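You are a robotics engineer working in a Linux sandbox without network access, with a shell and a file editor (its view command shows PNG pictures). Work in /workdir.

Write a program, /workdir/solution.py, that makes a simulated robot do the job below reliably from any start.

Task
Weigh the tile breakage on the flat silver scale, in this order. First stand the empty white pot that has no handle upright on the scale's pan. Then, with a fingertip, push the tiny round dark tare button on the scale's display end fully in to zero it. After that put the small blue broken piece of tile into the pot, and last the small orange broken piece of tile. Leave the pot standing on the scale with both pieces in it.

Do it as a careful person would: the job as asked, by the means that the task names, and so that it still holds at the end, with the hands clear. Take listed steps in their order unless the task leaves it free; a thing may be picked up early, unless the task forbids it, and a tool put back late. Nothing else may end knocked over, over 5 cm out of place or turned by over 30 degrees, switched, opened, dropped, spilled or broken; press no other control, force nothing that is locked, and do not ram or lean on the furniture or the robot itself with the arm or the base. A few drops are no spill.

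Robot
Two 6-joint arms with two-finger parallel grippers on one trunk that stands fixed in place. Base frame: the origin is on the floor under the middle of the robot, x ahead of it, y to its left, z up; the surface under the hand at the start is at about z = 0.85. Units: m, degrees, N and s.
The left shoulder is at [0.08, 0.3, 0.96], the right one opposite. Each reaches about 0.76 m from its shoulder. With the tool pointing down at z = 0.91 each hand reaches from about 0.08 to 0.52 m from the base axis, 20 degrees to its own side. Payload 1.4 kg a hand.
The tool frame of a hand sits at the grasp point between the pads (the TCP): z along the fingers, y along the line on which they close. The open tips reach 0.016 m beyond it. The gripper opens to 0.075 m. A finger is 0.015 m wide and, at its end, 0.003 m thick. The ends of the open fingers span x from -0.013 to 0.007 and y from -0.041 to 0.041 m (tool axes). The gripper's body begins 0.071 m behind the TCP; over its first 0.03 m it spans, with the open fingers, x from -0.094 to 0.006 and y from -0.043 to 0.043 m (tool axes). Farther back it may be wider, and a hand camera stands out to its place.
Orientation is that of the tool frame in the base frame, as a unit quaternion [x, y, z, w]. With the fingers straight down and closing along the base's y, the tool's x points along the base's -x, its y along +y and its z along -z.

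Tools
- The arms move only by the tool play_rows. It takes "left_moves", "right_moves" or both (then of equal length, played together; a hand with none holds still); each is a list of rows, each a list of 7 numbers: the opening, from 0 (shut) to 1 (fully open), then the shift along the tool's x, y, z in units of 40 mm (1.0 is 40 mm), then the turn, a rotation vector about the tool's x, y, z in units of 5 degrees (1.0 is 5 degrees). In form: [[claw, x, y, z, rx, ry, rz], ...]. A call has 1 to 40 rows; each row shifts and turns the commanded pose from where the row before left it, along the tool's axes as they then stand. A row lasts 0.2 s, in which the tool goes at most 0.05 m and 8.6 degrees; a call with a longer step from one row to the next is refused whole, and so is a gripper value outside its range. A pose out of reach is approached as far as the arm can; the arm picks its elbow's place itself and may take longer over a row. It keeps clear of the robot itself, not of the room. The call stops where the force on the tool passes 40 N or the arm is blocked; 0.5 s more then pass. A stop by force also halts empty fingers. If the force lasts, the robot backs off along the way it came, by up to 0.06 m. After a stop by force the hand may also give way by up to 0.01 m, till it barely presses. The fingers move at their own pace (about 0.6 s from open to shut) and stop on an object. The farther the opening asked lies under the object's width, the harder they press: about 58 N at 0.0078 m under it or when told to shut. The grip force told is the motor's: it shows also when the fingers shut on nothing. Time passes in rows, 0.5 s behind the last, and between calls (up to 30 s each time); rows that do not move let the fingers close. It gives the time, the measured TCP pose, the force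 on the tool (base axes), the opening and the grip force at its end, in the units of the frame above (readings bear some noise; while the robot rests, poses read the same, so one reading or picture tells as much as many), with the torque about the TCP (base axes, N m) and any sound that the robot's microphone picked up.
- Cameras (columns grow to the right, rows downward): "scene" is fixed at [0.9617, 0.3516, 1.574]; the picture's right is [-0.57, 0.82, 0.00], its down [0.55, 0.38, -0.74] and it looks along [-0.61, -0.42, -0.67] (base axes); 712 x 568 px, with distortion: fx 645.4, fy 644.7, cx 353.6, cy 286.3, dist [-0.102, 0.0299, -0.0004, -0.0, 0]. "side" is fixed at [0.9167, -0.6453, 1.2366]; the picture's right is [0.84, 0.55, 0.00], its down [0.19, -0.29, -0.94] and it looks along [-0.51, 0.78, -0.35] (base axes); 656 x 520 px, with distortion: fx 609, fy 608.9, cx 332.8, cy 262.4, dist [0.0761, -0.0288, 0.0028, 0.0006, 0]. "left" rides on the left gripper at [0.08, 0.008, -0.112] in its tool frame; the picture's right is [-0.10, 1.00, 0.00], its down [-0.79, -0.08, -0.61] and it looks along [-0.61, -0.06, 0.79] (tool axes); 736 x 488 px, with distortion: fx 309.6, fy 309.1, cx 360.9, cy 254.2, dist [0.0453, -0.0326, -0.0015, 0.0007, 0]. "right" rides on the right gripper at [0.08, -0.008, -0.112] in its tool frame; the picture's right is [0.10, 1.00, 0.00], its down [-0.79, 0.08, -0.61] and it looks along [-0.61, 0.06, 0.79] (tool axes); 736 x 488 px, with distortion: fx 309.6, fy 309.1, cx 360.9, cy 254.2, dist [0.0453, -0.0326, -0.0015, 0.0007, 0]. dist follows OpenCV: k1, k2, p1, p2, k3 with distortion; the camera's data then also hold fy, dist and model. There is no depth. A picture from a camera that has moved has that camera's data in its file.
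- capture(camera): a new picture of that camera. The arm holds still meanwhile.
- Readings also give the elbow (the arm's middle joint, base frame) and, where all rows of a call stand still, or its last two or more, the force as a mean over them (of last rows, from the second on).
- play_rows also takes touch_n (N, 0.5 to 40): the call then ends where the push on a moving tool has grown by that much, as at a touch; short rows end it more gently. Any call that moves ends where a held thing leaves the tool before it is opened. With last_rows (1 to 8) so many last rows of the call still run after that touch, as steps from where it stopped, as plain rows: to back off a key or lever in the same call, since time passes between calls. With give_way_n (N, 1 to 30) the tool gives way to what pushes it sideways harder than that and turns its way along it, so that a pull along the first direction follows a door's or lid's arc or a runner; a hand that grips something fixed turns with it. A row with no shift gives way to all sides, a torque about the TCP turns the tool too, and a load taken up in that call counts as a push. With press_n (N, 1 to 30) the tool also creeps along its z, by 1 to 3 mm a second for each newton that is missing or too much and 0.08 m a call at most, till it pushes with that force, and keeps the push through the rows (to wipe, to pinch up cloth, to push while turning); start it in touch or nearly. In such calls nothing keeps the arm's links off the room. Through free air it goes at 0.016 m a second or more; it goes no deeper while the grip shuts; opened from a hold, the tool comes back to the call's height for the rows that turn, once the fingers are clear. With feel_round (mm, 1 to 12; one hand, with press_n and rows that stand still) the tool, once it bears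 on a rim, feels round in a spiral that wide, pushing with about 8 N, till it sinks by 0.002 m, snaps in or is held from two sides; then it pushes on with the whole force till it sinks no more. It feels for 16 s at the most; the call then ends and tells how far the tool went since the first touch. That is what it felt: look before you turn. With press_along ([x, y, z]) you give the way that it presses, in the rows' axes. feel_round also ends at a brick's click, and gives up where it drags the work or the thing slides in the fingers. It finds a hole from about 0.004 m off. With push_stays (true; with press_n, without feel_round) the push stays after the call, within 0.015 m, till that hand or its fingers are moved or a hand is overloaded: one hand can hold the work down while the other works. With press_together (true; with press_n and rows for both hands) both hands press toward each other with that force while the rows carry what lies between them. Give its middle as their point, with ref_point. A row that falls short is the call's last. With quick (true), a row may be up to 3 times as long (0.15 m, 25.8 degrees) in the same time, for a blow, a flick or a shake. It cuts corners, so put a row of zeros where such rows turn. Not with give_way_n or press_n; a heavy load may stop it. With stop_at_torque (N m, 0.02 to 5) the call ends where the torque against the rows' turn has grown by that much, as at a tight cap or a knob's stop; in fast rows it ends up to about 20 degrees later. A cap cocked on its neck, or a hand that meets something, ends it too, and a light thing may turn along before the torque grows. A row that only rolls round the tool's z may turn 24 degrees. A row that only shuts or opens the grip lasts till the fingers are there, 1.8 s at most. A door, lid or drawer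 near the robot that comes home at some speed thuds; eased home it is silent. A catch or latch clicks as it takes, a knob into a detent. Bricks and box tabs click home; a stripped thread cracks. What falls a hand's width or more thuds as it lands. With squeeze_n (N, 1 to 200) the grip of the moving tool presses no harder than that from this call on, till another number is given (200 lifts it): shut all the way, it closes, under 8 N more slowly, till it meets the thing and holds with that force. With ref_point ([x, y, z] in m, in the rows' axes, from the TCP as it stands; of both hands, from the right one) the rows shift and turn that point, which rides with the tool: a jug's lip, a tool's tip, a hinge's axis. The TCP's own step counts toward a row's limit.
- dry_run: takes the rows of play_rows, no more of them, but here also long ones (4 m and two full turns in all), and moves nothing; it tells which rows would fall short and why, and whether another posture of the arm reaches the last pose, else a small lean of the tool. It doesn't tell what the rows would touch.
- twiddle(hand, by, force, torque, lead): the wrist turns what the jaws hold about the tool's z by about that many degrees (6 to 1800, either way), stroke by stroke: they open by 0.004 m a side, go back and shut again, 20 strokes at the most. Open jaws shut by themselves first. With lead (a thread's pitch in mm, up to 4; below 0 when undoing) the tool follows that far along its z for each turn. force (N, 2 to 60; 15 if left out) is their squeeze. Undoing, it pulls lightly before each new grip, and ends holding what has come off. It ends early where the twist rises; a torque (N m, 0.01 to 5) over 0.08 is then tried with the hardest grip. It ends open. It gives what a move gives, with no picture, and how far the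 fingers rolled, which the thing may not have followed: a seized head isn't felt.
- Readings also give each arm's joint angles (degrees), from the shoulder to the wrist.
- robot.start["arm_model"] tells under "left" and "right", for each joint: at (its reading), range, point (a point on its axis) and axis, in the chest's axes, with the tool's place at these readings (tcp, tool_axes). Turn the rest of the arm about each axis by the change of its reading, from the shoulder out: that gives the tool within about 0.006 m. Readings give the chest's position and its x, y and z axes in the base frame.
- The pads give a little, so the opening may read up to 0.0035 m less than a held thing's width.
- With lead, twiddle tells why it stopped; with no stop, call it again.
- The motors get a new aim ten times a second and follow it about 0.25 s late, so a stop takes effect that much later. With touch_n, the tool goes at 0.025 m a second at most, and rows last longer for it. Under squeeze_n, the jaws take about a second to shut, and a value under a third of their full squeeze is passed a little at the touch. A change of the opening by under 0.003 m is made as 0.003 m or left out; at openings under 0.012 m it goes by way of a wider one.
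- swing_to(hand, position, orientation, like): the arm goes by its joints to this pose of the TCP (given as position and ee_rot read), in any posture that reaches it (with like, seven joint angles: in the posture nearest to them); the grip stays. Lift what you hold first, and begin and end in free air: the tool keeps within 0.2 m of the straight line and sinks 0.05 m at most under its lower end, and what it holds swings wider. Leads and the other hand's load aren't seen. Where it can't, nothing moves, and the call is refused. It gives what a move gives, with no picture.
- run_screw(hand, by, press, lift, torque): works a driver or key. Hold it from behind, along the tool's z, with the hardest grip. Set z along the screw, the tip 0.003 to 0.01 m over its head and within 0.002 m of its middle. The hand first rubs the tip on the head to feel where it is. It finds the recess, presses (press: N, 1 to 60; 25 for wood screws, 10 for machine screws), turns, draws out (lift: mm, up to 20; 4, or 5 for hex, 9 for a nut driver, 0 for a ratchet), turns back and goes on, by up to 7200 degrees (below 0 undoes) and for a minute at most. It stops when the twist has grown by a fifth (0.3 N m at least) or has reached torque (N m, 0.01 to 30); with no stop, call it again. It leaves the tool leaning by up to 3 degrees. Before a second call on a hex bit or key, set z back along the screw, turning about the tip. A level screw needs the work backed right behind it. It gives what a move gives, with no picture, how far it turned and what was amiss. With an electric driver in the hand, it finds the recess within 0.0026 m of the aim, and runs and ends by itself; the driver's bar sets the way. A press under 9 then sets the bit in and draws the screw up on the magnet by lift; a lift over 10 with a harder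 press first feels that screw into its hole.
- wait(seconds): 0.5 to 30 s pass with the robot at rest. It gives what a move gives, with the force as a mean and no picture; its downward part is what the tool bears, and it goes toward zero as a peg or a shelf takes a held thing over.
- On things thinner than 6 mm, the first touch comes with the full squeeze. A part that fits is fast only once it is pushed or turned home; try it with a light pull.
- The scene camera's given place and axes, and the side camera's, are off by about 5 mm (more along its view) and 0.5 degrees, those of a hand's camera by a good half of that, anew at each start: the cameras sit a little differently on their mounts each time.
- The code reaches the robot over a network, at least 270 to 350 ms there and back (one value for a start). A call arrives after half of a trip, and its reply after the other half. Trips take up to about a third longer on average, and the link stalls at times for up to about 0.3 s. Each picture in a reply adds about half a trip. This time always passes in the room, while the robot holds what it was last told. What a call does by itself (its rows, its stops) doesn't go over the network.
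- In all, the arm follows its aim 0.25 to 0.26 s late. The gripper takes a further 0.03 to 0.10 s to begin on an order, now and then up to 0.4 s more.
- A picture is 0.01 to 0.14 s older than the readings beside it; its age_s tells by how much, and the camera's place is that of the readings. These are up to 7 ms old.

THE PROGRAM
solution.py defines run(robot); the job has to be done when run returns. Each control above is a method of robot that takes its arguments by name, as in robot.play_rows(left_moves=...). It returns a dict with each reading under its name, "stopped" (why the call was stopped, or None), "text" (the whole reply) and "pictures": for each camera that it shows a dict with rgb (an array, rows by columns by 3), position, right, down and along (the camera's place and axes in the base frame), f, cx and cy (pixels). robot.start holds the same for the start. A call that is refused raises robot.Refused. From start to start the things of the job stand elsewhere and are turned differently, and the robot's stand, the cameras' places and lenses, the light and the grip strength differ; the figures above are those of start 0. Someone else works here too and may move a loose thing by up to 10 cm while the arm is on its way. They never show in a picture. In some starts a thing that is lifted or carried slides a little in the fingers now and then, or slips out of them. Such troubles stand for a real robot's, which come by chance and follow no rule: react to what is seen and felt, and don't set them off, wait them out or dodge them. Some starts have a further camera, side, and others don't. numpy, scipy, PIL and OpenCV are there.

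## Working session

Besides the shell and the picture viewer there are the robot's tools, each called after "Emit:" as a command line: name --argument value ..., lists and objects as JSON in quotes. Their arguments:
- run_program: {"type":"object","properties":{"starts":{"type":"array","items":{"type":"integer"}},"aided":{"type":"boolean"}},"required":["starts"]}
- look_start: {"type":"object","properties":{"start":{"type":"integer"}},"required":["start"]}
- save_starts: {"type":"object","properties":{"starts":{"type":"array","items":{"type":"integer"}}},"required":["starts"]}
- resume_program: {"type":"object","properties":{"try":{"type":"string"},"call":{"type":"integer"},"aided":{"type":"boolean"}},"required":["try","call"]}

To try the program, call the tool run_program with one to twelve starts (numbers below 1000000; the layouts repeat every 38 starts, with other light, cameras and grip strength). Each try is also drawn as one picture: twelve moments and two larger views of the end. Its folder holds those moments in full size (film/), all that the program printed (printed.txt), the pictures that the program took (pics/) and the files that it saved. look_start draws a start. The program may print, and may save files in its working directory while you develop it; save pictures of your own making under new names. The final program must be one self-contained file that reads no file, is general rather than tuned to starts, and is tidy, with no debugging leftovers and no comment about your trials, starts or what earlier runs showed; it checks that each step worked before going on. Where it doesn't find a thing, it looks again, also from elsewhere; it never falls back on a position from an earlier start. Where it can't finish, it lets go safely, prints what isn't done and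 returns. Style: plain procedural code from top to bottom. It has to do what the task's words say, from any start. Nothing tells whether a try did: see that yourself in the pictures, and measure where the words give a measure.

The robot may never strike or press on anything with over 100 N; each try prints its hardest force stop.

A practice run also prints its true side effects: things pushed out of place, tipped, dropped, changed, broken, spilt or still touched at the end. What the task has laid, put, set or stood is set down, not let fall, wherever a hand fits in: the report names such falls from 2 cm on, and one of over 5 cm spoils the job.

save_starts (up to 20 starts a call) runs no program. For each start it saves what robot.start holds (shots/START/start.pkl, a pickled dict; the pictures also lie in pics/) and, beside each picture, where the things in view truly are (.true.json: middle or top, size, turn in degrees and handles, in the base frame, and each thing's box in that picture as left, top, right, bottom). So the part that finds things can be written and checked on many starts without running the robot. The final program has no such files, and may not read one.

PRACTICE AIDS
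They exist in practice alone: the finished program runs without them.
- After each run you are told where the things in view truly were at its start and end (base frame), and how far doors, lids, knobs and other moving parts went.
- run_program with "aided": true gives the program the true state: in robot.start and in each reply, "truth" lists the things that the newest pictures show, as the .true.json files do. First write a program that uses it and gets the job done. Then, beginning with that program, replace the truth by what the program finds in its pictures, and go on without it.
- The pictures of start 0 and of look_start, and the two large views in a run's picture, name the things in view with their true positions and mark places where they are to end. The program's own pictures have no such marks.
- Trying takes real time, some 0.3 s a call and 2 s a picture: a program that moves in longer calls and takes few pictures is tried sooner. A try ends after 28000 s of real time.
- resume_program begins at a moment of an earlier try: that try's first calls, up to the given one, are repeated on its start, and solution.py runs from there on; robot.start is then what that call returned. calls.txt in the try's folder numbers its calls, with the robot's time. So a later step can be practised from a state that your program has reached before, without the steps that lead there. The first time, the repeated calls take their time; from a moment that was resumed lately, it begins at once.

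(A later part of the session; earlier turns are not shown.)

```bash
cd /workdir; cat runs/008_start8/notes.txt | cut -c1-200 | head -40; echo; cat runs/008_start7/notes.txt | cut -c1-200 | head -30; cat dev/calls.py dev/ov.py dev/lib.py dev/lag.py
```

```text
[8] search pot [([0.517, 0.187], 0.87), ([0.359, 0.492], 0.36), ([0.791, 0.424], 0.31)]
[8] search pot [([0.518, 0.185], 0.95), ([0.716, -0.479], 0.37), ([0.724, -0.458], 0.31)]
[8] search scale [([0.541, -0.094], 0.91), ([0.794, 0.287], 0.53), ([0.787, 0.094], 0.41)]
[8] search scale [([0.56, -0.088], 0.54), ([0.814, 0.041], 0.51), ([0.58, -0.088], 0.49)]
[8] search blue piece [([0.598, -0.256], 0.73), ([0.834, 0.118], 0.42), ([0.743, 0.001], 0.39)]
[8] search blue piece [([0.596, -0.261], 0.68), ([0.705, -0.581], 0.56), ([0.758, -0.03], 0.42)]
[8] search orange piece [([0.632, -0.345], 0.81), ([0.711, -0.426], 0.41), ([0.744, 0.024], 0.37)]
[8] search orange piece [([0.632, -0.347], 0.8), ([0.632, -0.347], 0.79), ([0.731, -0.408], 0.46)]
[10] fit spot scale q 0.86 moved [-9.0, -11.2, -13.7] yaw -3.4 lean [2.3, 3.8]
[12] fit spot pot q 0.91 moved [-7.1, 0.5, -9.2] yaw -0.0 lean [2.6, 1.5]
[16] fit spot pot q 0.84 moved [5.7, 0.9, -3.8] yaw 0.0 lean [2.1, 1.4]
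[20] fit spot pot q 0.48 moved [-3.7, 1.5, 3.6] yaw 0.0 lean [0.3, -3.0]
[20] close_in SETBACK the pot is no longer where it was
[25] fit spot pot q 0.91 moved [-5.2, -0.6, 4.2] yaw -0.0 lean [2.7, 1.5]
[29] fit spot pot q 0.86 moved [5.2, 0.0, -3.8] yaw 0.0 lean [2.1, 1.3]
[36] fit spot pot q 0.48 moved [-4.0, 0.4, 3.7] yaw 0.0 lean [0.2, -2.7]
[36] close_in SETBACK the pot is no longer where it was
[41] fit spot pot q 0.90 moved [-5.1, -0.6, 4.3] yaw -0.0 lean [2.7, 1.5]
[45] fit spot pot q 0.85 moved [5.8, 0.1, -3.9] yaw 0.0 lean [2.2, 1.3]
[52] fit spot pot q 0.51 moved [3.7, -0.9, 4.2] yaw -0.0 lean [0.6, -2.8]
[52] close_in SETBACK the pot is no longer where it was
[57] fit spot pot q 0.91 moved [-5.8, -0.7, 4.2] yaw -0.0 lean [2.7, 1.5]
[61] fit spot pot q 0.85 moved [5.7, 0.1, -3.9] yaw 0.0 lean [2.2, 1.4]
[63] fit spot pot q 0.47 moved [-3.8, 1.9, 3.7] yaw 0.0 lean [0.4, -2.6]
[63] close_in SETBACK the pot is no longer where it was
[68] fit spot pot q 0.90 moved [-5.5, -0.7, 4.3] yaw -0.0 lean [2.6, 1.5]
[72] fit spot pot q 0.85 moved [5.1, 0.7, -3.6] yaw -0.0 lean [2.1, 1.4]
[75] fit spot pot q 0.47 moved [-4.0, 1.6, 3.4] yaw 0.0 lean [0.5, -2.7]
[75] close_in SETBACK the pot is no longer where it was
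[80] fit spot pot q 0.90 moved [-5.2, -0.5, 4.3] yaw -0.0 lean [2.7, 1.5]
[84] fit spot pot q 0.82 moved [5.5, -0.1, -4.1] yaw 0.0 lean [2.1, 1.4]
[88] fit spot pot q 0.47 moved [-3.8, 1.8, 3.9] yaw 0.0 lean [-0.1, -2.6]
[88] close_in SETBACK the pot is no longer where it was

[8] search pot [([0.523, 0.167], 0.85), ([0.24, 0.534], 0.38), ([0.798, 0.414], 0.34)]
[8] search pot [([0.52, 0.172], 0.93), ([0.7, -0.447], 0.47), ([0.701, -0.447], 0.46)]
[8] search scale [([0.541, -0.1], 0.8), ([0.803, 0.279], 0.55), ([0.791, 0.274], 0.54)]
[8] search scale [([0.736, -0.055], 0.53), ([0.566, -0.087], 0.49), ([0.566, -0.088], 0.48)]
[8] search blue piece [([0.51, -0.237], 0.73), ([0.838, 0.113], 0.36), ([0.733, 0.397], 0.36)]
[8] search blue piece [([0.49, -0.244], 0.49), ([0.692, -0.566], 0.41), ([0.72, -0.053], 0.39)]
[8] search orange piece [([0.655, -0.34], 0.69), ([0.747, 0.466], 0.4), ([0.821, 0.47], 0.37)]
[8] search orange piece [([0.634, -0.349], 0.85), ([0.711, -0.426], 0.49), ([0.69, -0.419], 0.46)]
[10] fit spot scale q 0.82 moved [6.0, 10.0, 1.3] yaw 3.1 lean [0.0, -1.4]
[12] fit spot pot q 0.92 moved [1.9, -8.0, 0.5] yaw -0.0 lean [-1.7, -1.4]
[16] fit spot pot q 0.37 moved [16.2, -0.8, -1.1] yaw 0.0 lean [-1.3, -1.4]
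[16] close_in SETBACK the pot is no longer where it was
[20] fit spot pot q 0.27 moved [18.4, -12.0, 19.1] yaw -0.0 lean [-1.3, -4.5]
[20] search pot [([0.481, 0.08], 0.95), ([0.633, 0.109], 0.41), ([0.406, 0.021], 0.27)]
[22] fit spot pot q 0.96 moved [-3.8, -1.5, 0.5] yaw 0.0 lean [-2.0, -1.1]
[26] fit spot pot q 0.85 moved [0.5, 1.0, 4.2] yaw 0.0 lean [-2.2, -1.5]
[33] fit spot pot q 0.74 moved [-1.8, 0.1, 0.9] yaw 0.0 lean [-1.9, -2.4]
[38] fit spot pot q 0.93 moved [0.9, -2.4, -0.8] yaw 0.0 lean [-1.4, -1.2]
[38] close_in pot tilt 52
[39] set_fingers left 0.0 0.0046
[43] fit spot scale q 0.77 moved [0.2, -0.1, -0.3] yaw 0.1 lean [0.1, -1.2]
[43] fit carry_pot pot q 0.79 moved [-2.8, 15.0, -22.6] yaw 0.0 lean [-3.0, -4.9]
[47] fit spot scale q 0.75 moved [0.3, 0.2, -0.4] yaw -0.0 lean [0.0, -1.3]
[47] fit carry_pot pot q 0.82 moved [-5.1, 14.2, -22.4] yaw 0.0 lean [-2.6, -5.1]
[51] fit spot scale q 0.76 moved [-0.5, -0.2, 0.5] yaw 0.1 lean [0.1, -1.0]
[51] fit carry_pot pot q 0.84 moved [-4.3, 12.9, -20.8] yaw 0.0 lean [-2.8, -5.6]
[56] fit spot scale q 0.71 moved [0.5, -0.1, -0.5] yaw -0.1 lean [0.1, -1.1]
[56] fit spot pot q 0.93 moved [1.6, -1.0, 2.4] yaw 0.0 lean [-0.6, -1.6]
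[56] pot_is_on_pan True [0.0022, -0.0023, 0.003]
[56] same_figures False 0.2281 std 0.2216 0.1976
import sys,pickle,numpy as np
from scipy.spatial.transform import Rotation as R
L=pickle.load(open(f'/workdir/runs/{sys.argv[1]}/log.pkl','rb')); a,b=int(sys.argv[2]),int(sys.argv[3])
for i,(n,k,r) in enumerate(L):
    if not a<=i<=b: continue
    if n=='capture': print(i,'cap',k['camera']); continue
    if n=='start': continue
    h='left' if 'left_moves' in k else 'right'; m=np.array(k.get(h+'_moves',[[0]*7]))
    A=R.from_quat(r[h+'_ee_rot']).as_matrix()
    extra=[l for l in r['text'].split('chest axes')[1].split('\n')[1:] if l.strip()]
    print(i,h[0],len(m),'rows len %.0f turn %.0f'%(np.linalg.norm(m[:,1:4],axis=1).sum()*40,np.linalg.norm(m[:,4:],axis=1).sum()*5),'p',r[h+'_position'],'tilt %.0f hd %.0f'%(np.degrees(np.arccos(-A[2,2])),np.degrees(np.arctan2(-A[0,1],A[1,1]))),'gap',r[h+'_finger_gap'],'F',r[h+'_wrist_force'],'q',np.round(r[h+'_joint angles']).astype(int).tolist(),*[e[:150] for e in extra])
"""ov.py run idx... : whole pictures with the fits made in them"""
import sys; sys.path.insert(0,'/workdir/dev')
from lib import *
G=load_src(); globals().update(G)
run=sys.argv[1]; want=[int(a) for a in sys.argv[2:]]
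R=Replay(G,run); F=pickle.load(open(f'/workdir/runs/{run}/fits.pkl','rb')); tiles=[]
OUT=dict(pot=pot_outline,scale=scale_outline,blue=piece_outline('blue',PIECE),orange=piece_outline('orange',PIECE))
for i,c,v in R.views():
    if i not in want: continue
    im=np.ascontiguousarray(v.rgb[...,::-1]); txt=f'{i} {c}'
    for k,who,nm,g,p,q,pos,ax in F:
        if k!=i: continue
        v.position,v.axes=pos,ax
        m=draw_marks(v,OUT[nm],p); o,cl,vis=nearest_lines(v,m,1.5); txt+=f' {nm} {q:.2f}'
        for a,oo,cc,vv in zip(m.at,o,cl,vis):
            if np.abs(a).max()<2000: cv2.circle(im,(int(a[0]*16),int(a[1]*16)),18,(255,0,255) if not vv else (0,255,0) if cc*np.exp(-.5*(oo/1.2)**2)>0.5 else (0,0,255),-1,cv2.LINE_AA,4)
    t=np.zeros((488,736,3),np.uint8); s=min(1,488/im.shape[0],736/im.shape[1]); im=cv2.resize(im,None,fx=s,fy=s); t[:im.shape[0],:im.shape[1]]=im
    cv2.putText(t,txt,(3,16),0,0.55,(0,255,255),1,cv2.LINE_AA); tiles.append(t)
sheet(tiles,2 if len(tiles)>1 else 1)
import glob,pickle,json,sys,time,os
def load_src(upto='99'):
    g={}
    for f in sorted(glob.glob('/workdir/src/*.py')):
        if os.path.basename(f)[:2]<=upto: exec(compile(open(f).read(),f,'exec'),g)
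    g['dbg']=lambda *a:None
    return g
def truth_of(s):
    T={}
    for f in sorted(glob.glob(f'/workdir/shots/{s}/pics/*.true.json')):
        for t in json.load(open(f))['things']: T.setdefault((t['name'],tuple(t.get('centre',t.get('top')))),t)
    return list(T.values())

import numpy as np, cv2
from types import SimpleNamespace
class Replay:
    """Feeds look() from a log."""
    def __init__(s,G,run):
        s.G=G; s.L=pickle.load(open(f'/workdir/runs/{run}/log.pkl','rb')); s.start=s.L[0][2]
        s.rig=SimpleNamespace(robot=s,reading=s.start,arms={h:G['arm_of'](s.start,h) for h in('left','right')},mounts={h:SimpleNamespace(pose=np.zeros(6),quality=0.0) for h in('left','right')})
    def capture(s,camera): return s.cur
    def views(s,cams=('left','right','scene','side')):
        for i,(n,k,r) in enumerate(s.L):
            if n=='capture':
                s.cur=r
                if k['camera'] in cams:
                    v=s.G['look'](s.rig,k['camera']); p=r['pictures'][k['camera']]
                    v.rgb=cv2.undistort(p['rgb'],v.lens,np.array(p['dist'],float)); v.truth=r.get('truth'); v.gap=s.rig.reading.get(k['camera']+'_finger_gap')
                    yield i,k['camera'],v
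            elif 'left_position' in r: s.rig.reading=r
def overlay(G,v,outline,pose,size=260,zoom=1.5,text=''):
    m=G['draw_marks'](v,outline,pose); o,c,vis=G['nearest_lines'](v,m,1.5)
    ctr=m.at.mean(0); A=np.array([[zoom,0,size*zoom/2-zoom*ctr[0]],[0,zoom,size*zoom/2-zoom*ctr[1]]])
    im=cv2.warpAffine(np.ascontiguousarray(v.rgb[...,::-1]),A,(int(size*zoom),)*2,flags=cv2.INTER_CUBIC)
    for a,oo,cc,vv in zip(m.at,o,c,vis):
        p=A@np.r_[a,1]; col=(255,0,255) if not vv else (0,255,0) if cc*np.exp(-.5*(oo/1.2)**2)>0.5 else (0,0,255)
        cv2.circle(im,(int(p[0]*16),int(p[1]*16)),20,col,-1,cv2.LINE_AA,4)
    cv2.putText(im,text,(3,14),0,0.45,(0,255,255),1,cv2.LINE_AA)
    return im
def sheet(tiles,cols,out='/workdir/dev/m1.png'):
    tiles=list(tiles)+[0*tiles[0]]*(-len(tiles)%cols)
    cv2.imwrite(out,np.vstack([np.hstack(tiles[i:i+cols]) for i in range(0,len(tiles),cols)]))
import sys; sys.path.insert(0,'/workdir/dev')
from lib import *
G=load_src(); globals().update(G)
def fk(arm,angles):
    rotation, shift, points, directions = np.eye(3), np.zeros(3), [], []
    for point, direction, change in zip(arm.points, arm.directions, angles - arm.at):
        points.append(rotation @ point + shift); directions.append(rotation @ direction)
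        rotation = rotation @ turn(direction * change); shift = points[-1] - rotation @ point
    tcp=rotation @ arm.tcp + shift; d=np.array(directions)
    return tcp, rotation@arm.tool, np.r_[np.cross(d, tcp - np.array(points)).T, 0.3 * d.T]
def ik(arm,p,A,q):
    for _ in range(40):
        t,R,J=fk(arm,q); e=np.r_[p-t,0.3*turn_between(R,A)]
        s=np.linalg.solve(J.T@J+2e-6*np.eye(6),J.T@e); q=q+s/max(1,np.abs(s).max()/.2)
    return q,np.linalg.norm(e)
if __name__=='__main__':
    L=pickle.load(open(f'/workdir/runs/{sys.argv[1]}/log.pkl','rb')); h=sys.argv[2]; st=L[0][2]; arm=arm_of(st,h); U=[0,1,3,4,5,6]
    p=np.array(st[h+'_position']); A=Rotation.from_quat(st[h+'_ee_rot']).as_matrix(); qp=np.radians(st[h+'_joint angles'])[U]; qcp=qp
    for i,(n,k,r) in enumerate(L):
        if h+'_moves' not in k: continue
        for row in np.array(k[h+'_moves']):
            p=p+A@row[1:4]*.04; A=A@turn(np.radians(row[4:]*5))
        q=np.radians(r[h+'_joint angles'])[U]; qc,e=ik(arm,p,A,np.maximum(q,[-9,-9,.5,-9,-9,-9]))
        if 'press_n' in k: print('PRESS')
        print(i,'dq_cmd',' '.join('%5.1f'%x for x in np.degrees(qc-qcp)),'| lag',' '.join('%5.1f'%x for x in np.degrees(q-qc)),'| elbow %3.0f'%np.degrees(q[2]),'dp',np.round((r[h+'_position']-p)*1000),'%.0f'%(e*1000))
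        qcp=qc
```

```bash
cd /workdir; python3 dev/ov.py 008_start8 12 16 20 36; python3 dev/calls.py 008_start8 10 21 | cut -c1-210; python3 dev/calls.py 008_start7 12 40 | cut -c1-210
```

```text
10 cap right
11 l 11 rows len 268 turn 49 p [0.4016, 0.2148, 1.0508] tilt 20 hd -14 gap 0.0749 F [-3.7, 1.8, -3.3] q [14, 10, 0, 77, 72, 90, 0]
12 cap left
13 l 3 rows len 0 turn 0 p [0.402, 0.2138, 1.0514] tilt 20 hd -14 gap 0.0399 F [-3.5, 0.9, -2.3] q [14, 10, 0, 77, 72, 90, 0]
14 l 6 rows len 119 turn 31 p [0.5232, 0.2298, 1.0489] tilt 52 hd -14 gap 0.0399 F [-0.7, -1.0, -0.3] q [6, 8, 0, 93, 28, 83, -4]
15 l 3 rows len 46 turn 0 p [0.5186, 0.2298, 1.0006] tilt 52 hd -15 gap 0.0399 F [3.4, -0.2, 0.3] q [6, 8, 0, 104, 17, 82, -4]
16 cap left
17 l 7 rows len 52 turn 0 p [0.5239, 0.2324, 0.9573] tilt 53 hd -14 gap 0.0399 F [1.3, -0.5, 2.1] q [6, 10, 0, 112, 5, 82, -4]
18 l 2 rows len 9 turn 1 p [0.5258, 0.2324, 0.9474] tilt 52 hd -14 gap 0.0399 F [0.0, -1.1, 3.1] q [6, 12, 0, 112, 4, 82, -4]
19 l 1 rows len 2 turn 0 p [0.5257, 0.2324, 0.9474] tilt 52 hd -14 gap 0.0399 F [0.5, -1.4, 1.3] q [6, 12, 0, 112, 4, 82, -4]
20 cap left
21 l 3 rows len 0 turn 0 p [0.5255, 0.2324, 0.9472] tilt 52 hd -14 gap 0.0749 F [1.2, 0.3, 0.3] q [6, 12, 0, 112, 4, 82, -4]
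12 cap left
13 l 3 rows len 0 turn 0 p [0.4106, 0.2044, 1.0501] tilt 21 hd -15 gap 0.0402 F [-0.5, 0.9, -1.6] q [15, 13, 0, 74, 72, 90, 0]
14 l 6 rows len 117 turn 32 p [0.5272, 0.2137, 1.0465] tilt 51 hd -16 gap 0.0402 F [0.3, -1.7, 0.4] q [7, 10, 0, 91, 29, 80, -2]
15 l 2 rows len 37 turn 1 p [0.529, 0.2174, 1.0109] tilt 52 hd -16 gap 0.0402 F [7.0, -2.4, 1.4] q [6, 10, 0, 100, 19, 79, -2]
16 cap left
17 l 3 rows len 0 turn 0 p [0.5288, 0.2174, 1.0106] tilt 52 hd -17 gap 0.075 F [4.5, -0.7, 0.9] q [6, 10, 0, 100, 19, 79, -2]
18 l 2 rows len 39 turn 0 p [0.5277, 0.2171, 1.045] tilt 52 hd -17 gap 0.075 F [-0.2, -0.8, -2.4] q [6, 10, 0, 92, 27, 79, -2]
19 l 6 rows len 121 turn 32 p [0.4081, 0.1996, 1.0582] tilt 21 hd -16 gap 0.075 F [-1.5, -0.2, -1.0] q [16, 13, 0, 72, 74, 90, 0]
20 cap left
21 l 3 rows len 72 turn 11 p [0.3785, 0.1355, 1.0484] tilt 19 hd -27 gap 0.075 F [3.8, -0.3, 1.8] q [27, 13, 0, 74, 73, 90, 0]
22 cap left
23 l 3 rows len 0 turn 0 p [0.3781, 0.137, 1.0486] tilt 20 hd -27 gap 0.04 F [1.9, -0.8, 1.1] q [27, 12, 0, 75, 73, 90, 0]
24 l 6 rows len 115 turn 33 p [0.4902, 0.1267, 1.0511] tilt 52 hd -28 gap 0.04 F [-0.6, -0.1, 0.0] q [18, 7, 0, 93, 28, 80, -2]
25 l 3 rows len 41 turn 1 p [0.493, 0.1258, 1.0156] tilt 53 hd -28 gap 0.04 F [0.2, -0.6, 1.5] q [18, 7, 0, 102, 18, 79, -2]
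26 cap left
27 l 7 rows len 51 turn 1 p [0.4946, 0.129, 0.9652] tilt 52 hd -28 gap 0.04 F [-0.7, -0.1, 0.7] q [18, 10, 0, 110, 8, 79, -2]
28 l 1 rows len 2 turn 0 p [0.4932, 0.1293, 0.9628] tilt 52 hd -28 gap 0.04 F [1.1, -1.7, 1.2] q [18, 10, 0, 111, 8, 79, -2]
29 l 1 rows len 2 turn 0 p [0.493, 0.129, 0.9628] tilt 52 hd -28 gap 0.04 F [0.4, -1.8, 0.1] q [18, 10, 0, 111, 8, 79, -2]
30 l 1 rows len 2 turn 0 p [0.493, 0.1289, 0.9628] tilt 52 hd -28 gap 0.04 F [-0.3, -0.4, 0.4] q [18, 10, 0, 111, 8, 79, -2]
31 l 1 rows len 2 turn 0 p [0.4929, 0.1289, 0.9629] tilt 52 hd -28 gap 0.04 F [-3.1, 0.7, -1.0] q [18, 10, 0, 111, 8, 79, -2]
32 l 1 rows len 2 turn 0 p [0.4926, 0.1288, 0.9627] tilt 52 hd -28 gap 0.04 F [-3.0, 0.6, -2.0] q [18, 10, 0, 111, 8, 79, -2]
33 cap left
34 l 1 rows len 3 turn 0 p [0.4928, 0.1294, 0.9646] tilt 52 hd -28 gap 0.04 F [3.8, -1.4, -1.1] q [18, 10, 0, 110, 9, 79, -2]
35 l 1 rows len 2 turn 0 p [0.4926, 0.1287, 0.9646] tilt 52 hd -28 gap 0.04 F [1.2, -0.1, -1.4] q [18, 10, 0, 110, 9, 79, -2]
36 l 1 rows len 2 turn 0 p [0.4919, 0.1287, 0.9685] tilt 52 hd -28 gap 0.04 F [3.4, -1.1, 0.5] q [18, 9, 0, 110, 9, 79, -2]
37 l 1 rows len 3 turn 0 p [0.4911, 0.128, 0.9667] tilt 52 hd -28 gap 0.04 F [3.8, -1.2, 0.8] q [18, 9, 0, 111, 8, 79, -2]
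38 cap left
39 l 3 rows len 0 turn 0 p [0.4906, 0.1276, 0.9662] tilt 52 hd -28 gap 0.0046 F [1.9, 0.3, 0.3] q [18, 9, 0, 111, 8, 79, -2]
40 l 5 rows len 43 turn 0 p [0.4879, 0.1289, 0.9955] tilt 51 hd -28 gap 0.0046 F [-2.4, 0.8, -5.1] q [18, 8, 0, 105, 18, 79, -2]
```

View /workdir/dev/m1.png

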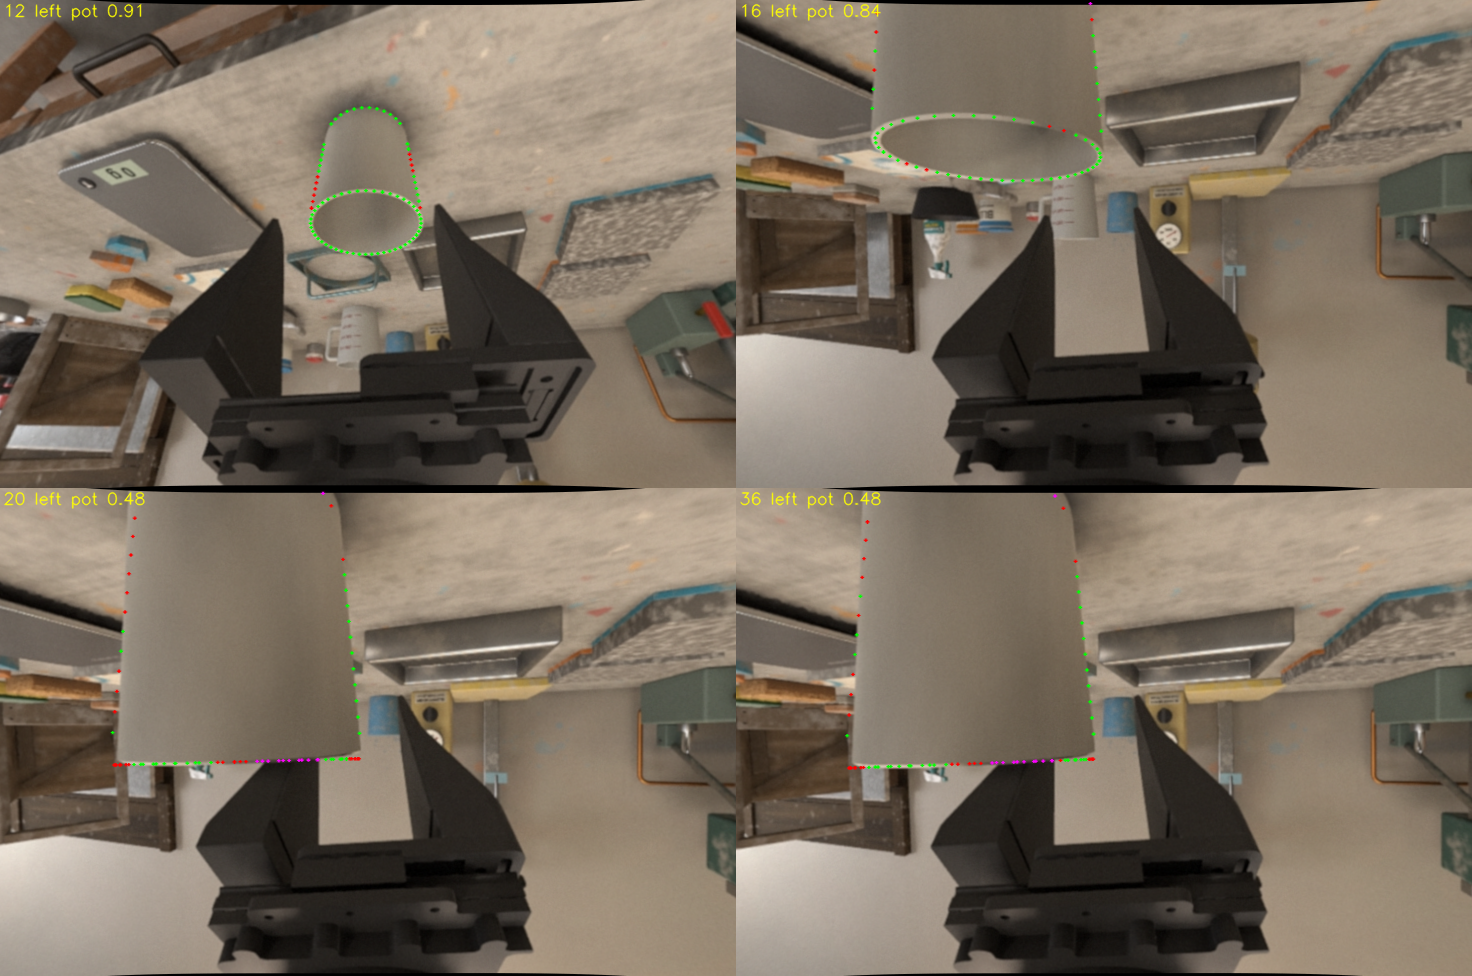

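```bash
cd /workdir; grep -n -E "SETBACK|STOP|plan_pinch|close_in|deepest|HEARD" runs/008_start3/notes.txt | cut -c1-200; python3 dev/calls.py 008_start3 58 160 | cut -c1-175
```

```text
13:[19] close_in pot tilt 45
29:[45] close_in scale tilt 31
30:[46] HEARD ['heard: click']
35:[53] plan_pinch open 0.0638 tilt 20 roll 0 dir -90
39:[77] close_in blue piece tilt 19
42:[83] deepest_place [-0.016, -0.01, 0.0076] lowest -0.0204
43:[84] close_in SETBACK the right hand fell short
45:[85] deepest_place [-0.016, -0.008, 0.0076] lowest -0.0187
49:[98] close_in pot tilt 41
55:[109] plan_pinch open 0.0638 tilt 20 roll 0 dir 90
59:[131] close_in orange piece tilt 21
62:[136] deepest_place [-0.004, -0.002, -0.0047] lowest -0.0321
63:[137] close_in SETBACK the right hand fell short
65:[138] deepest_place [-0.004, -0.002, -0.0047] lowest -0.0354
69:[149] close_in pot tilt 41
58 r 6 rows len 44 turn 1 p [0.4796, -0.2513, 0.8682] tilt 20 hd -77 gap 0.0634 F [-1.3, 1.5, 2.4] q [8, 34, 0, 84, 59, 109, 85]
59 r 1 rows len 4 turn 1 p [0.4796, -0.2515, 0.8683] tilt 19 hd -76 gap 0.0634 F [3.0, 2.2, 3.7] q [8, 34, 0, 84, 58, 109, 84]
60 r 1 rows len 4 turn 0 p [0.4794, -0.2517, 0.868] tilt 19 hd -76 gap 0.0634 F [2.0, 1.8, 4.5] q [8, 34, 0, 84, 58, 109, 84]
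61 r 1 rows len 3 turn 0 p [0.4792, -0.252, 0.8682] tilt 19 hd -76 gap 0.0634 F [5.1, 2.7, 5.7] q [8, 34, 0, 85, 58, 109, 84]
62 r 1 rows len 3 turn 1 p [0.4789, -0.252, 0.8684] tilt 19 hd -76 gap 0.0634 F [5.6, 2.3, 4.4] q [8, 34, 0, 85, 58, 109, 84]
63 r 1 rows len 3 turn 1 p [0.4788, -0.252, 0.868] tilt 19 hd -76 gap 0.0634 F [5.0, 2.5, 5.1] q [8, 34, 0, 85, 58, 109, 84]
64 cap right
65 r 1 rows len 4 turn 1 p [0.4777, -0.2527, 0.8678] tilt 19 hd -77 gap 0.0633 F [-5.2, 1.5, 3.5] q [8, 34, 0, 85, 58, 109, 85]
66 r 1 rows len 3 turn 1 p [0.4779, -0.2528, 0.8677] tilt 19 hd -77 gap 0.0633 F [-2.2, 3.2, 4.6] q [8, 34, 0, 85, 58, 109, 85]
67 r 1 rows len 3 turn 1 p [0.4776, -0.253, 0.8674] tilt 19 hd -77 gap 0.0633 F [-5.1, 1.3, 3.9] q [8, 34, 0, 85, 58, 109, 85]
68 r 1 rows len 3 turn 0 p [0.4777, -0.2532, 0.8675] tilt 19 hd -77 gap 0.0633 F [-1.7, 2.7, 5.5] q [8, 34, 0, 84, 58, 109, 85]
69 r 1 rows len 3 turn 0 p [0.4774, -0.2536, 0.8673] tilt 19 hd -77 gap 0.0631 F [-3.8, 3.9, 5.8] q [8, 34, 0, 84, 59, 109, 85]
70 r 1 rows len 2 turn 0 p [0.4779, -0.2534, 0.8673] tilt 19 hd -77 gap 0.0633 F [3.1, 4.4, 6.6] q [8, 34, 0, 84, 58, 109, 85]
71 cap right
72 r 1 rows len 4 turn 0 p [0.4777, -0.2537, 0.8673] tilt 19 hd -77 gap 0.0633 F [3.2, 6.0, 9.1] q [8, 34, 0, 85, 58, 109, 85]
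73 r 1 rows len 4 turn 0 p [0.4774, -0.2538, 0.8674] tilt 19 hd -77 gap 0.0631 F [4.7, 6.3, 8.8] q [8, 34, 0, 85, 58, 109, 85]
74 r 1 rows len 3 turn 1 p [0.4771, -0.2542, 0.8675] tilt 19 hd -77 gap 0.0631 F [2.2, 7.1, 9.5] q [8, 34, 0, 85, 58, 109, 84]
75 r 1 rows len 3 turn 1 p [0.477, -0.2543, 0.8673] tilt 19 hd -77 gap 0.0631 F [1.6, 7.1, 8.7] q [8, 34, 0, 85, 58, 109, 84]
76 r 1 rows len 3 turn 1 p [0.4769, -0.2543, 0.867] tilt 19 hd -77 gap 0.0631 F [-1.1, 5.5, 8.5] q [8, 34, 0, 85, 58, 109, 84]
77 r 1 rows len 3 turn 1 p [0.477, -0.2545, 0.8672] tilt 19 hd -77 gap 0.0631 F [3.6, 6.8, 11.0] q [8, 34, 0, 85, 58, 109, 84]
78 r 3 rows len 0 turn 0 p [0.4687, -0.2566, 0.8657] tilt 19 hd -77 gap 0.0428 F [1.5, 6.4, 11.5] q [8, 34, 0, 85, 60, 109, 84]
79 r 3 rows len 40 turn 0 p [0.445, -0.2855, 0.8791] tilt 24 hd -78 gap 0.0428 F [-9.0, -1.0, -1.6] q [6, 34, 0, 83, 68, 113, 84]
80 r 3 rows len 40 turn 0 p [0.4403, -0.2892, 0.9112] tilt 24 hd -78 gap 0.0428 F [-0.2, 0.2, -2.5] q [6, 32, 0, 78, 76, 114, 83]
81 r 7 rows len 139 turn 17 p [0.4312, -0.3006, 1.0514] tilt 26 hd -79 gap 0.0428 F [-1.3, -0.7, -4.6] q [4, 16, 0, 70, 84, 114, 83]
82 r 2 rows len 21 turn 1 p [0.4419, -0.287, 1.0587] tilt 27 hd -78 gap 0.0428 F [-8.3, -3.2, -6.1] q [6, 18, 0, 66, 85, 115, 84]
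83 cap right
84 r 19 rows len 266 turn 107 p [0.5306, -0.0429, 1.0805] tilt 53 hd 26 gap 0.0428 F [-5.6, -3.4, -4.3] q [30, 24, 0, 66, 38, 95, 0]
85 cap right
86 r 3 rows len 32 turn 12 p [0.533, -0.0306, 1.0532] tilt 42 hd 30 gap 0.0428 F [-10.2, -7.1, -8.5] q [30, 38, 0, 44, 56, 90, 0]
87 r 1 rows len 13 turn 2 p [0.5353, -0.0356, 1.0394] tilt 41 hd 29 gap 0.0428 F [-10.0, -4.7, -6.2] q [29, 38, 0, 46, 55, 90, 0]
88 cap right
89 r 3 rows len 18 turn 1 p [0.5396, -0.0517, 1.023] tilt 40 hd 28 gap 0.0428 F [3.6, 2.9, 0.7] q [27, 37, 0, 52, 52, 88, -1]
90 r 2 rows len 12 turn 2 p [0.5394, -0.0535, 1.0368] tilt 41 hd 29 gap 0.0428 F [-4.1, -0.4, -4.6] q [27, 35, 0, 53, 51, 88, -1]
91 r 1 rows len 3 turn 1 p [0.538, -0.0534, 1.0366] tilt 41 hd 29 gap 0.0428 F [6.7, 3.9, 2.0] q [27, 34, 0, 54, 51, 88, -1]
92 r 1 rows len 2 turn 0 p [0.5352, -0.0546, 1.0319] tilt 41 hd 29 gap 0.0428 F [-7.9, -3.5, -5.8] q [27, 34, 0, 55, 50, 88, -1]
93 r 1 rows len 3 turn 0 p [0.5367, -0.0527, 1.0411] tilt 42 hd 29 gap 0.0428 F [-9.8, -5.6, -7.8] q [27, 34, 0, 53, 51, 88, -1]
94 r 1 rows len 7 turn 1 p [0.537, -0.0522, 1.0384] tilt 42 hd 29 gap 0.0428 F [3.0, 1.1, 2.5] q [27, 34, 0, 54, 50, 88, -1]
95 cap right
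96 r 3 rows len 16 turn 1 p [0.5418, -0.0493, 1.024] tilt 40 hd 29 gap 0.0428 F [-3.9, -1.9, -1.4] q [27, 36, 0, 53, 50, 88, -1]
97 r 1 rows len 3 turn 1 p [0.5435, -0.0488, 1.0244] tilt 41 hd 29 gap 0.0428 F [-5.3, -2.3, -2.9] q [27, 36, 0, 53, 50, 88, -1]
98 cap right
99 r 4 rows len 31 turn 0 p [0.543, -0.0459, 0.9832] tilt 40 hd 29 gap 0.0428 F [8.2, 4.1, 1.3] q [27, 36, 0, 63, 41, 88, -1]
100 r 2 rows len 11 turn 1 p [0.5433, -0.0482, 0.9893] tilt 41 hd 29 gap 0.0428 F [0.6, 0.8, -2.4] q [27, 35, 0, 64, 41, 88, -1]
101 r 1 rows len 4 turn 0 p [0.5445, -0.0481, 0.9939] tilt 41 hd 29 gap 0.0428 F [-1.6, 0.5, -3.5] q [27, 35, 0, 63, 41, 88, -1]
102 r 3 rows len 0 turn 0 p [0.5463, -0.0472, 1.0027] tilt 43 hd 29 gap 0.0508 F [4.9, 3.7, 0.6] q [27, 34, 0, 63, 41, 88, -1]
103 r 3 rows len 47 turn 0 p [0.5497, -0.0499, 1.0586] tilt 44 hd 28 gap 0.0508 F [-12.4, -6.0, -7.1] q [27, 38, 0, 44, 54, 88, -1]
104 r 3 rows len 0 turn 0 p [0.5505, -0.0497, 1.0601] tilt 44 hd 28 gap 0.0748 F [-6.1, -2.1, -4.2] q [27, 38, 0, 43, 55, 88, -1]
105 r 8 rows len 177 turn 24 p [0.3986, -0.1289, 1.0579] tilt 20 hd 31 gap 0.0748 F [7.1, 3.5, 5.6] q [27, 18, 0, 65, 77, 89, -5]
106 cap right
107 r 9 rows len 223 turn 36 p [0.4968, -0.3252, 1.0311] tilt 18 hd -3 gap 0.0748 F [-10.3, 0.7, -4.6] q [-2, 37, 0, 43, 83, 93, 0]
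108 r 1 rows len 22 turn 4 p [0.4942, -0.334, 1.0391] tilt 18 hd -5 gap 0.0748 F [8.2, -0.4, 2.9] q [-4, 36, 0, 43, 83, 91, 0]
109 cap right
110 r 3 rows len 0 turn 0 p [0.4935, -0.335, 1.0417] tilt 18 hd -5 gap 0.0638 F [5.0, -0.4, 2.6] q [-4, 35, 0, 43, 83, 91, 0]
111 r 4 rows len 79 turn 14 p [0.566, -0.3487, 1.05] tilt 33 hd -8 gap 0.0638 F [-3.8, 0.8, -1.3] q [-6, 40, 0, 36, 71, 89, 3]
112 r 7 rows len 137 turn 12 p [0.5601, -0.3473, 0.9165] tilt 21 hd -8 gap 0.0638 F [7.5, -0.8, 2.5] q [-6, 44, 0, 58, 56, 90, 2]
113 cap right
114 r 7 rows len 49 turn 1 p [0.5687, -0.3492, 0.8698] tilt 20 hd -8 gap 0.0638 F [-0.2, -1.2, 1.6] q [-6, 49, 0, 60, 51, 90, 2]
115 r 1 rows len 7 turn 0 p [0.5693, -0.3511, 0.8694] tilt 19 hd -8 gap 0.0638 F [-3.5, 1.0, 2.7] q [-6, 51, 0, 57, 54, 90, 2]
116 r 1 rows len 6 turn 2 p [0.5702, -0.3513, 0.8693] tilt 19 hd -8 gap 0.0638 F [-1.0, 0.9, 3.4] q [-6, 51, 0, 57, 53, 90, 2]
117 r 1 rows len 5 turn 1 p [0.5705, -0.3515, 0.8693] tilt 19 hd -8 gap 0.0638 F [2.7, -0.3, 7.4] q [-6, 51, 0, 57, 53, 90, 2]
118 r 1 rows len 5 turn 1 p [0.5705, -0.3516, 0.869] tilt 19 hd -8 gap 0.0638 F [-8.1, 1.9, 5.2] q [-6, 50, 0, 57, 53, 90, 2]
119 r 1 rows len 5 turn 1 p [0.5708, -0.3519, 0.8692] tilt 19 hd -8 gap 0.0638 F [-12.3, 2.2, 3.6] q [-6, 50, 0, 57, 53, 89, 2]
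120 cap right
121 r 2 rows len 15 turn 1 p [0.6068, -0.36, 0.8722] tilt 26 hd -7 gap 0.0638 F [-0.4, 0.2, 2.6] q [-7, 54, 0, 52, 49, 89, 1]
122 r 4 rows len 23 turn 6 p [0.6028, -0.3613, 0.8705] tilt 24 hd -6 gap 0.0638 F [7.4, 0.2, 3.3] q [-7, 55, 0, 50, 51, 89, 0]
123 r 3 rows len 19 turn 4 p [0.592, -0.361, 0.8696] tilt 22 hd -7 gap 0.0638 F [-4.6, 1.6, 0.9] q [-7, 54, 0, 50, 54, 89, 0]
124 r 1 rows len 8 turn 2 p [0.5872, -0.3607, 0.8698] tilt 21 hd -7 gap 0.0638 F [8.0, -0.5, 1.2] q [-7, 54, 0, 50, 55, 89, 1]
125 r 1 rows len 3 turn 1 p [0.5834, -0.3596, 0.8699] tilt 20 hd -8 gap 0.0638 F [12.9, -0.8, 2.2] q [-7, 54, 0, 50, 56, 89, 1]
126 cap right
127 r 2 rows len 14 turn 0 p [0.5641, -0.3565, 0.8702] tilt 19 hd -8 gap 0.0638 F [13.9, -1.9, 2.3] q [-7, 50, 0, 59, 53, 89, 2]
128 r 1 rows len 6 turn 2 p [0.5639, -0.3571, 0.8696] tilt 19 hd -8 gap 0.0638 F [-4.5, 1.2, -1.0] q [-7, 49, 0, 60, 52, 89, 2]
129 r 1 rows len 7 turn 1 p [0.5642, -0.3567, 0.8701] tilt 19 hd -8 gap 0.0638 F [8.0, -1.2, 1.2] q [-7, 49, 0, 60, 52, 89, 2]
130 r 1 rows len 6 turn 1 p [0.5641, -0.3563, 0.8697] tilt 19 hd -8 gap 0.0638 F [-5.9, 0.8, -0.4] q [-7, 49, 0, 60, 52, 90, 2]
131 r 1 rows len 6 turn 1 p [0.5704, -0.3563, 0.8705] tilt 21 hd -8 gap 0.0638 F [-4.1, 0.3, 0.0] q [-7, 49, 0, 60, 51, 90, 2]
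132 r 3 rows len 0 turn 0 p [0.5717, -0.3567, 0.8698] tilt 21 hd -8 gap 0.043 F [4.8, 0.1, 2.2] q [-7, 49, 0, 60, 50, 90, 2]
133 r 3 rows len 40 turn 0 p [0.5734, -0.358, 0.9085] tilt 21 hd -8 gap 0.043 F [-14.8, 3.1, -4.0] q [-7, 50, 0, 50, 60, 89, 2]
134 r 8 rows len 142 turn 12 p [0.5831, -0.3632, 1.0291] tilt 31 hd -8 gap 0.043 F [0.6, -0.2, 0.1] q [-8, 54, 0, 16, 80, 89, 2]
135 r 2 rows len 25 turn 2 p [0.5743, -0.3602, 1.0411] tilt 31 hd -8 gap 0.043 F [6.0, -1.4, 0.9] q [-7, 48, 0, 24, 77, 89, 2]
136 cap right
137 r 14 rows len 329 turn 38 p [0.5295, -0.0369, 1.0846] tilt 45 hd 28 gap 0.043 F [3.6, 2.7, 1.2] q [28, 35, 0, 44, 56, 86, 4]
138 cap right
139 r 2 rows len 40 turn 6 p [0.5422, -0.0326, 1.0464] tilt 41 hd 30 gap 0.0429 F [3.8, 0.4, 1.4] q [28, 40, 0, 41, 57, 88, 0]
140 cap right
141 r 4 rows len 26 turn 1 p [0.5548, -0.039, 1.0286] tilt 41 hd 29 gap 0.0429 F [2.0, 0.9, 1.0] q [28, 42, 0, 42, 55, 89, -1]
142 r 1 rows len 5 turn 0 p [0.5585, -0.0436, 1.0264] tilt 41 hd 29 gap 0.0429 F [-5.6, -2.6, -3.3] q [27, 43, 0, 41, 55, 88, -1]
143 r 1 rows len 3 turn 0 p [0.5617, -0.0416, 1.03] tilt 41 hd 29 gap 0.0429 F [-7.9, -4.5, -5.2] q [27, 44, 0, 38, 56, 88, -1]
144 r 1 rows len 3 turn 0 p [0.5603, -0.0425, 1.0206] tilt 40 hd 29 gap 0.0429 F [12.6, 5.6, 4.7] q [27, 44, 0, 40, 56, 88, -1]
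145 r 2 rows len 8 turn 1 p [0.5598, -0.0423, 1.0274] tilt 41 hd 28 gap 0.0429 F [5.8, 2.4, 1.7] q [27, 44, 0, 39, 56, 88, -1]
146 r 1 rows len 2 turn 0 p [0.5592, -0.0419, 1.0267] tilt 41 hd 29 gap 0.0429 F [13.0, 5.5, 4.0] q [27, 44, 0, 40, 56, 88, -1]
147 cap right
148 r 1 rows len 4 turn 0 p [0.5588, -0.0436, 1.0293] tilt 41 hd 29 gap 0.0429 F [10.0, 6.3, 3.7] q [27, 43, 0, 41, 55, 88, -1]
149 cap right
150 r 6 rows len 47 turn 0 p [0.5514, -0.0468, 0.9834] tilt 41 hd 29 gap 0.0429 F [6.7, 3.9, 1.5] q [27, 36, 0, 62, 40, 88, -1]
151 r 2 rows len 8 turn 0 p [0.5572, -0.0439, 0.9949] tilt 43 hd 29 gap 0.0429 F [-10.4, -4.9, -4.7] q [27, 37, 0, 60, 40, 88, -1]
152 r 2 rows len 13 turn 2 p [0.5567, -0.0446, 0.9829] tilt 41 hd 29 gap 0.0429 F [-9.5, -4.0, -3.8] q [27, 38, 0, 60, 41, 88, -1]
153 r 3 rows len 0 turn 0 p [0.5569, -0.0439, 0.9819] tilt 41 hd 29 gap 0.0508 F [-5.3, -3.2, -2.5] q [27, 38, 0, 59, 41, 88, -1]
154 r 4 rows len 40 turn 0 p [0.5645, -0.041, 1.0251] tilt 42 hd 29 gap 0.0508 F [-11.9, -5.9, -5.4] q [27, 44, 0, 41, 54, 88, -1]
155 r 2 rows len 26 turn 1 p [0.5617, -0.0425, 1.0502] tilt 41 hd 29 gap 0.0508 F [-4.3, -2.7, -0.7] q [27, 52, 0, 18, 69, 88, -1]
156 r 3 rows len 0 turn 0 p [0.5619, -0.0426, 1.0509] tilt 41 hd 29 gap 0.0748 F [-1.8, -1.1, -0.8] q [27, 52, 0, 18, 69, 88, -1]
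157 r 8 rows len 190 turn 21 p [0.4006, -0.1323, 1.0727] tilt 19 hd 30 gap 0.0748 F [-1.2, -0.6, -1.1] q [26, 21, 0, 58, 82, 90, -4]
158 r 2 rows len 29 turn 2 p [0.3828, -0.1241, 1.0518] tilt 20 hd 29 gap 0.0748 F [7.5, 2.6, 4.8] q [29, 15, 0, 71, 75, 90, 0]
159 cap right
160 r 14 rows len 342 turn 63 p [0.3104, -0.4573, 1.0801] tilt 21 hd -34 gap 0.0748 F [-3.8, 2.9, -6.6] q [-27, 2, 0, 79, 81, 101, 4]
```

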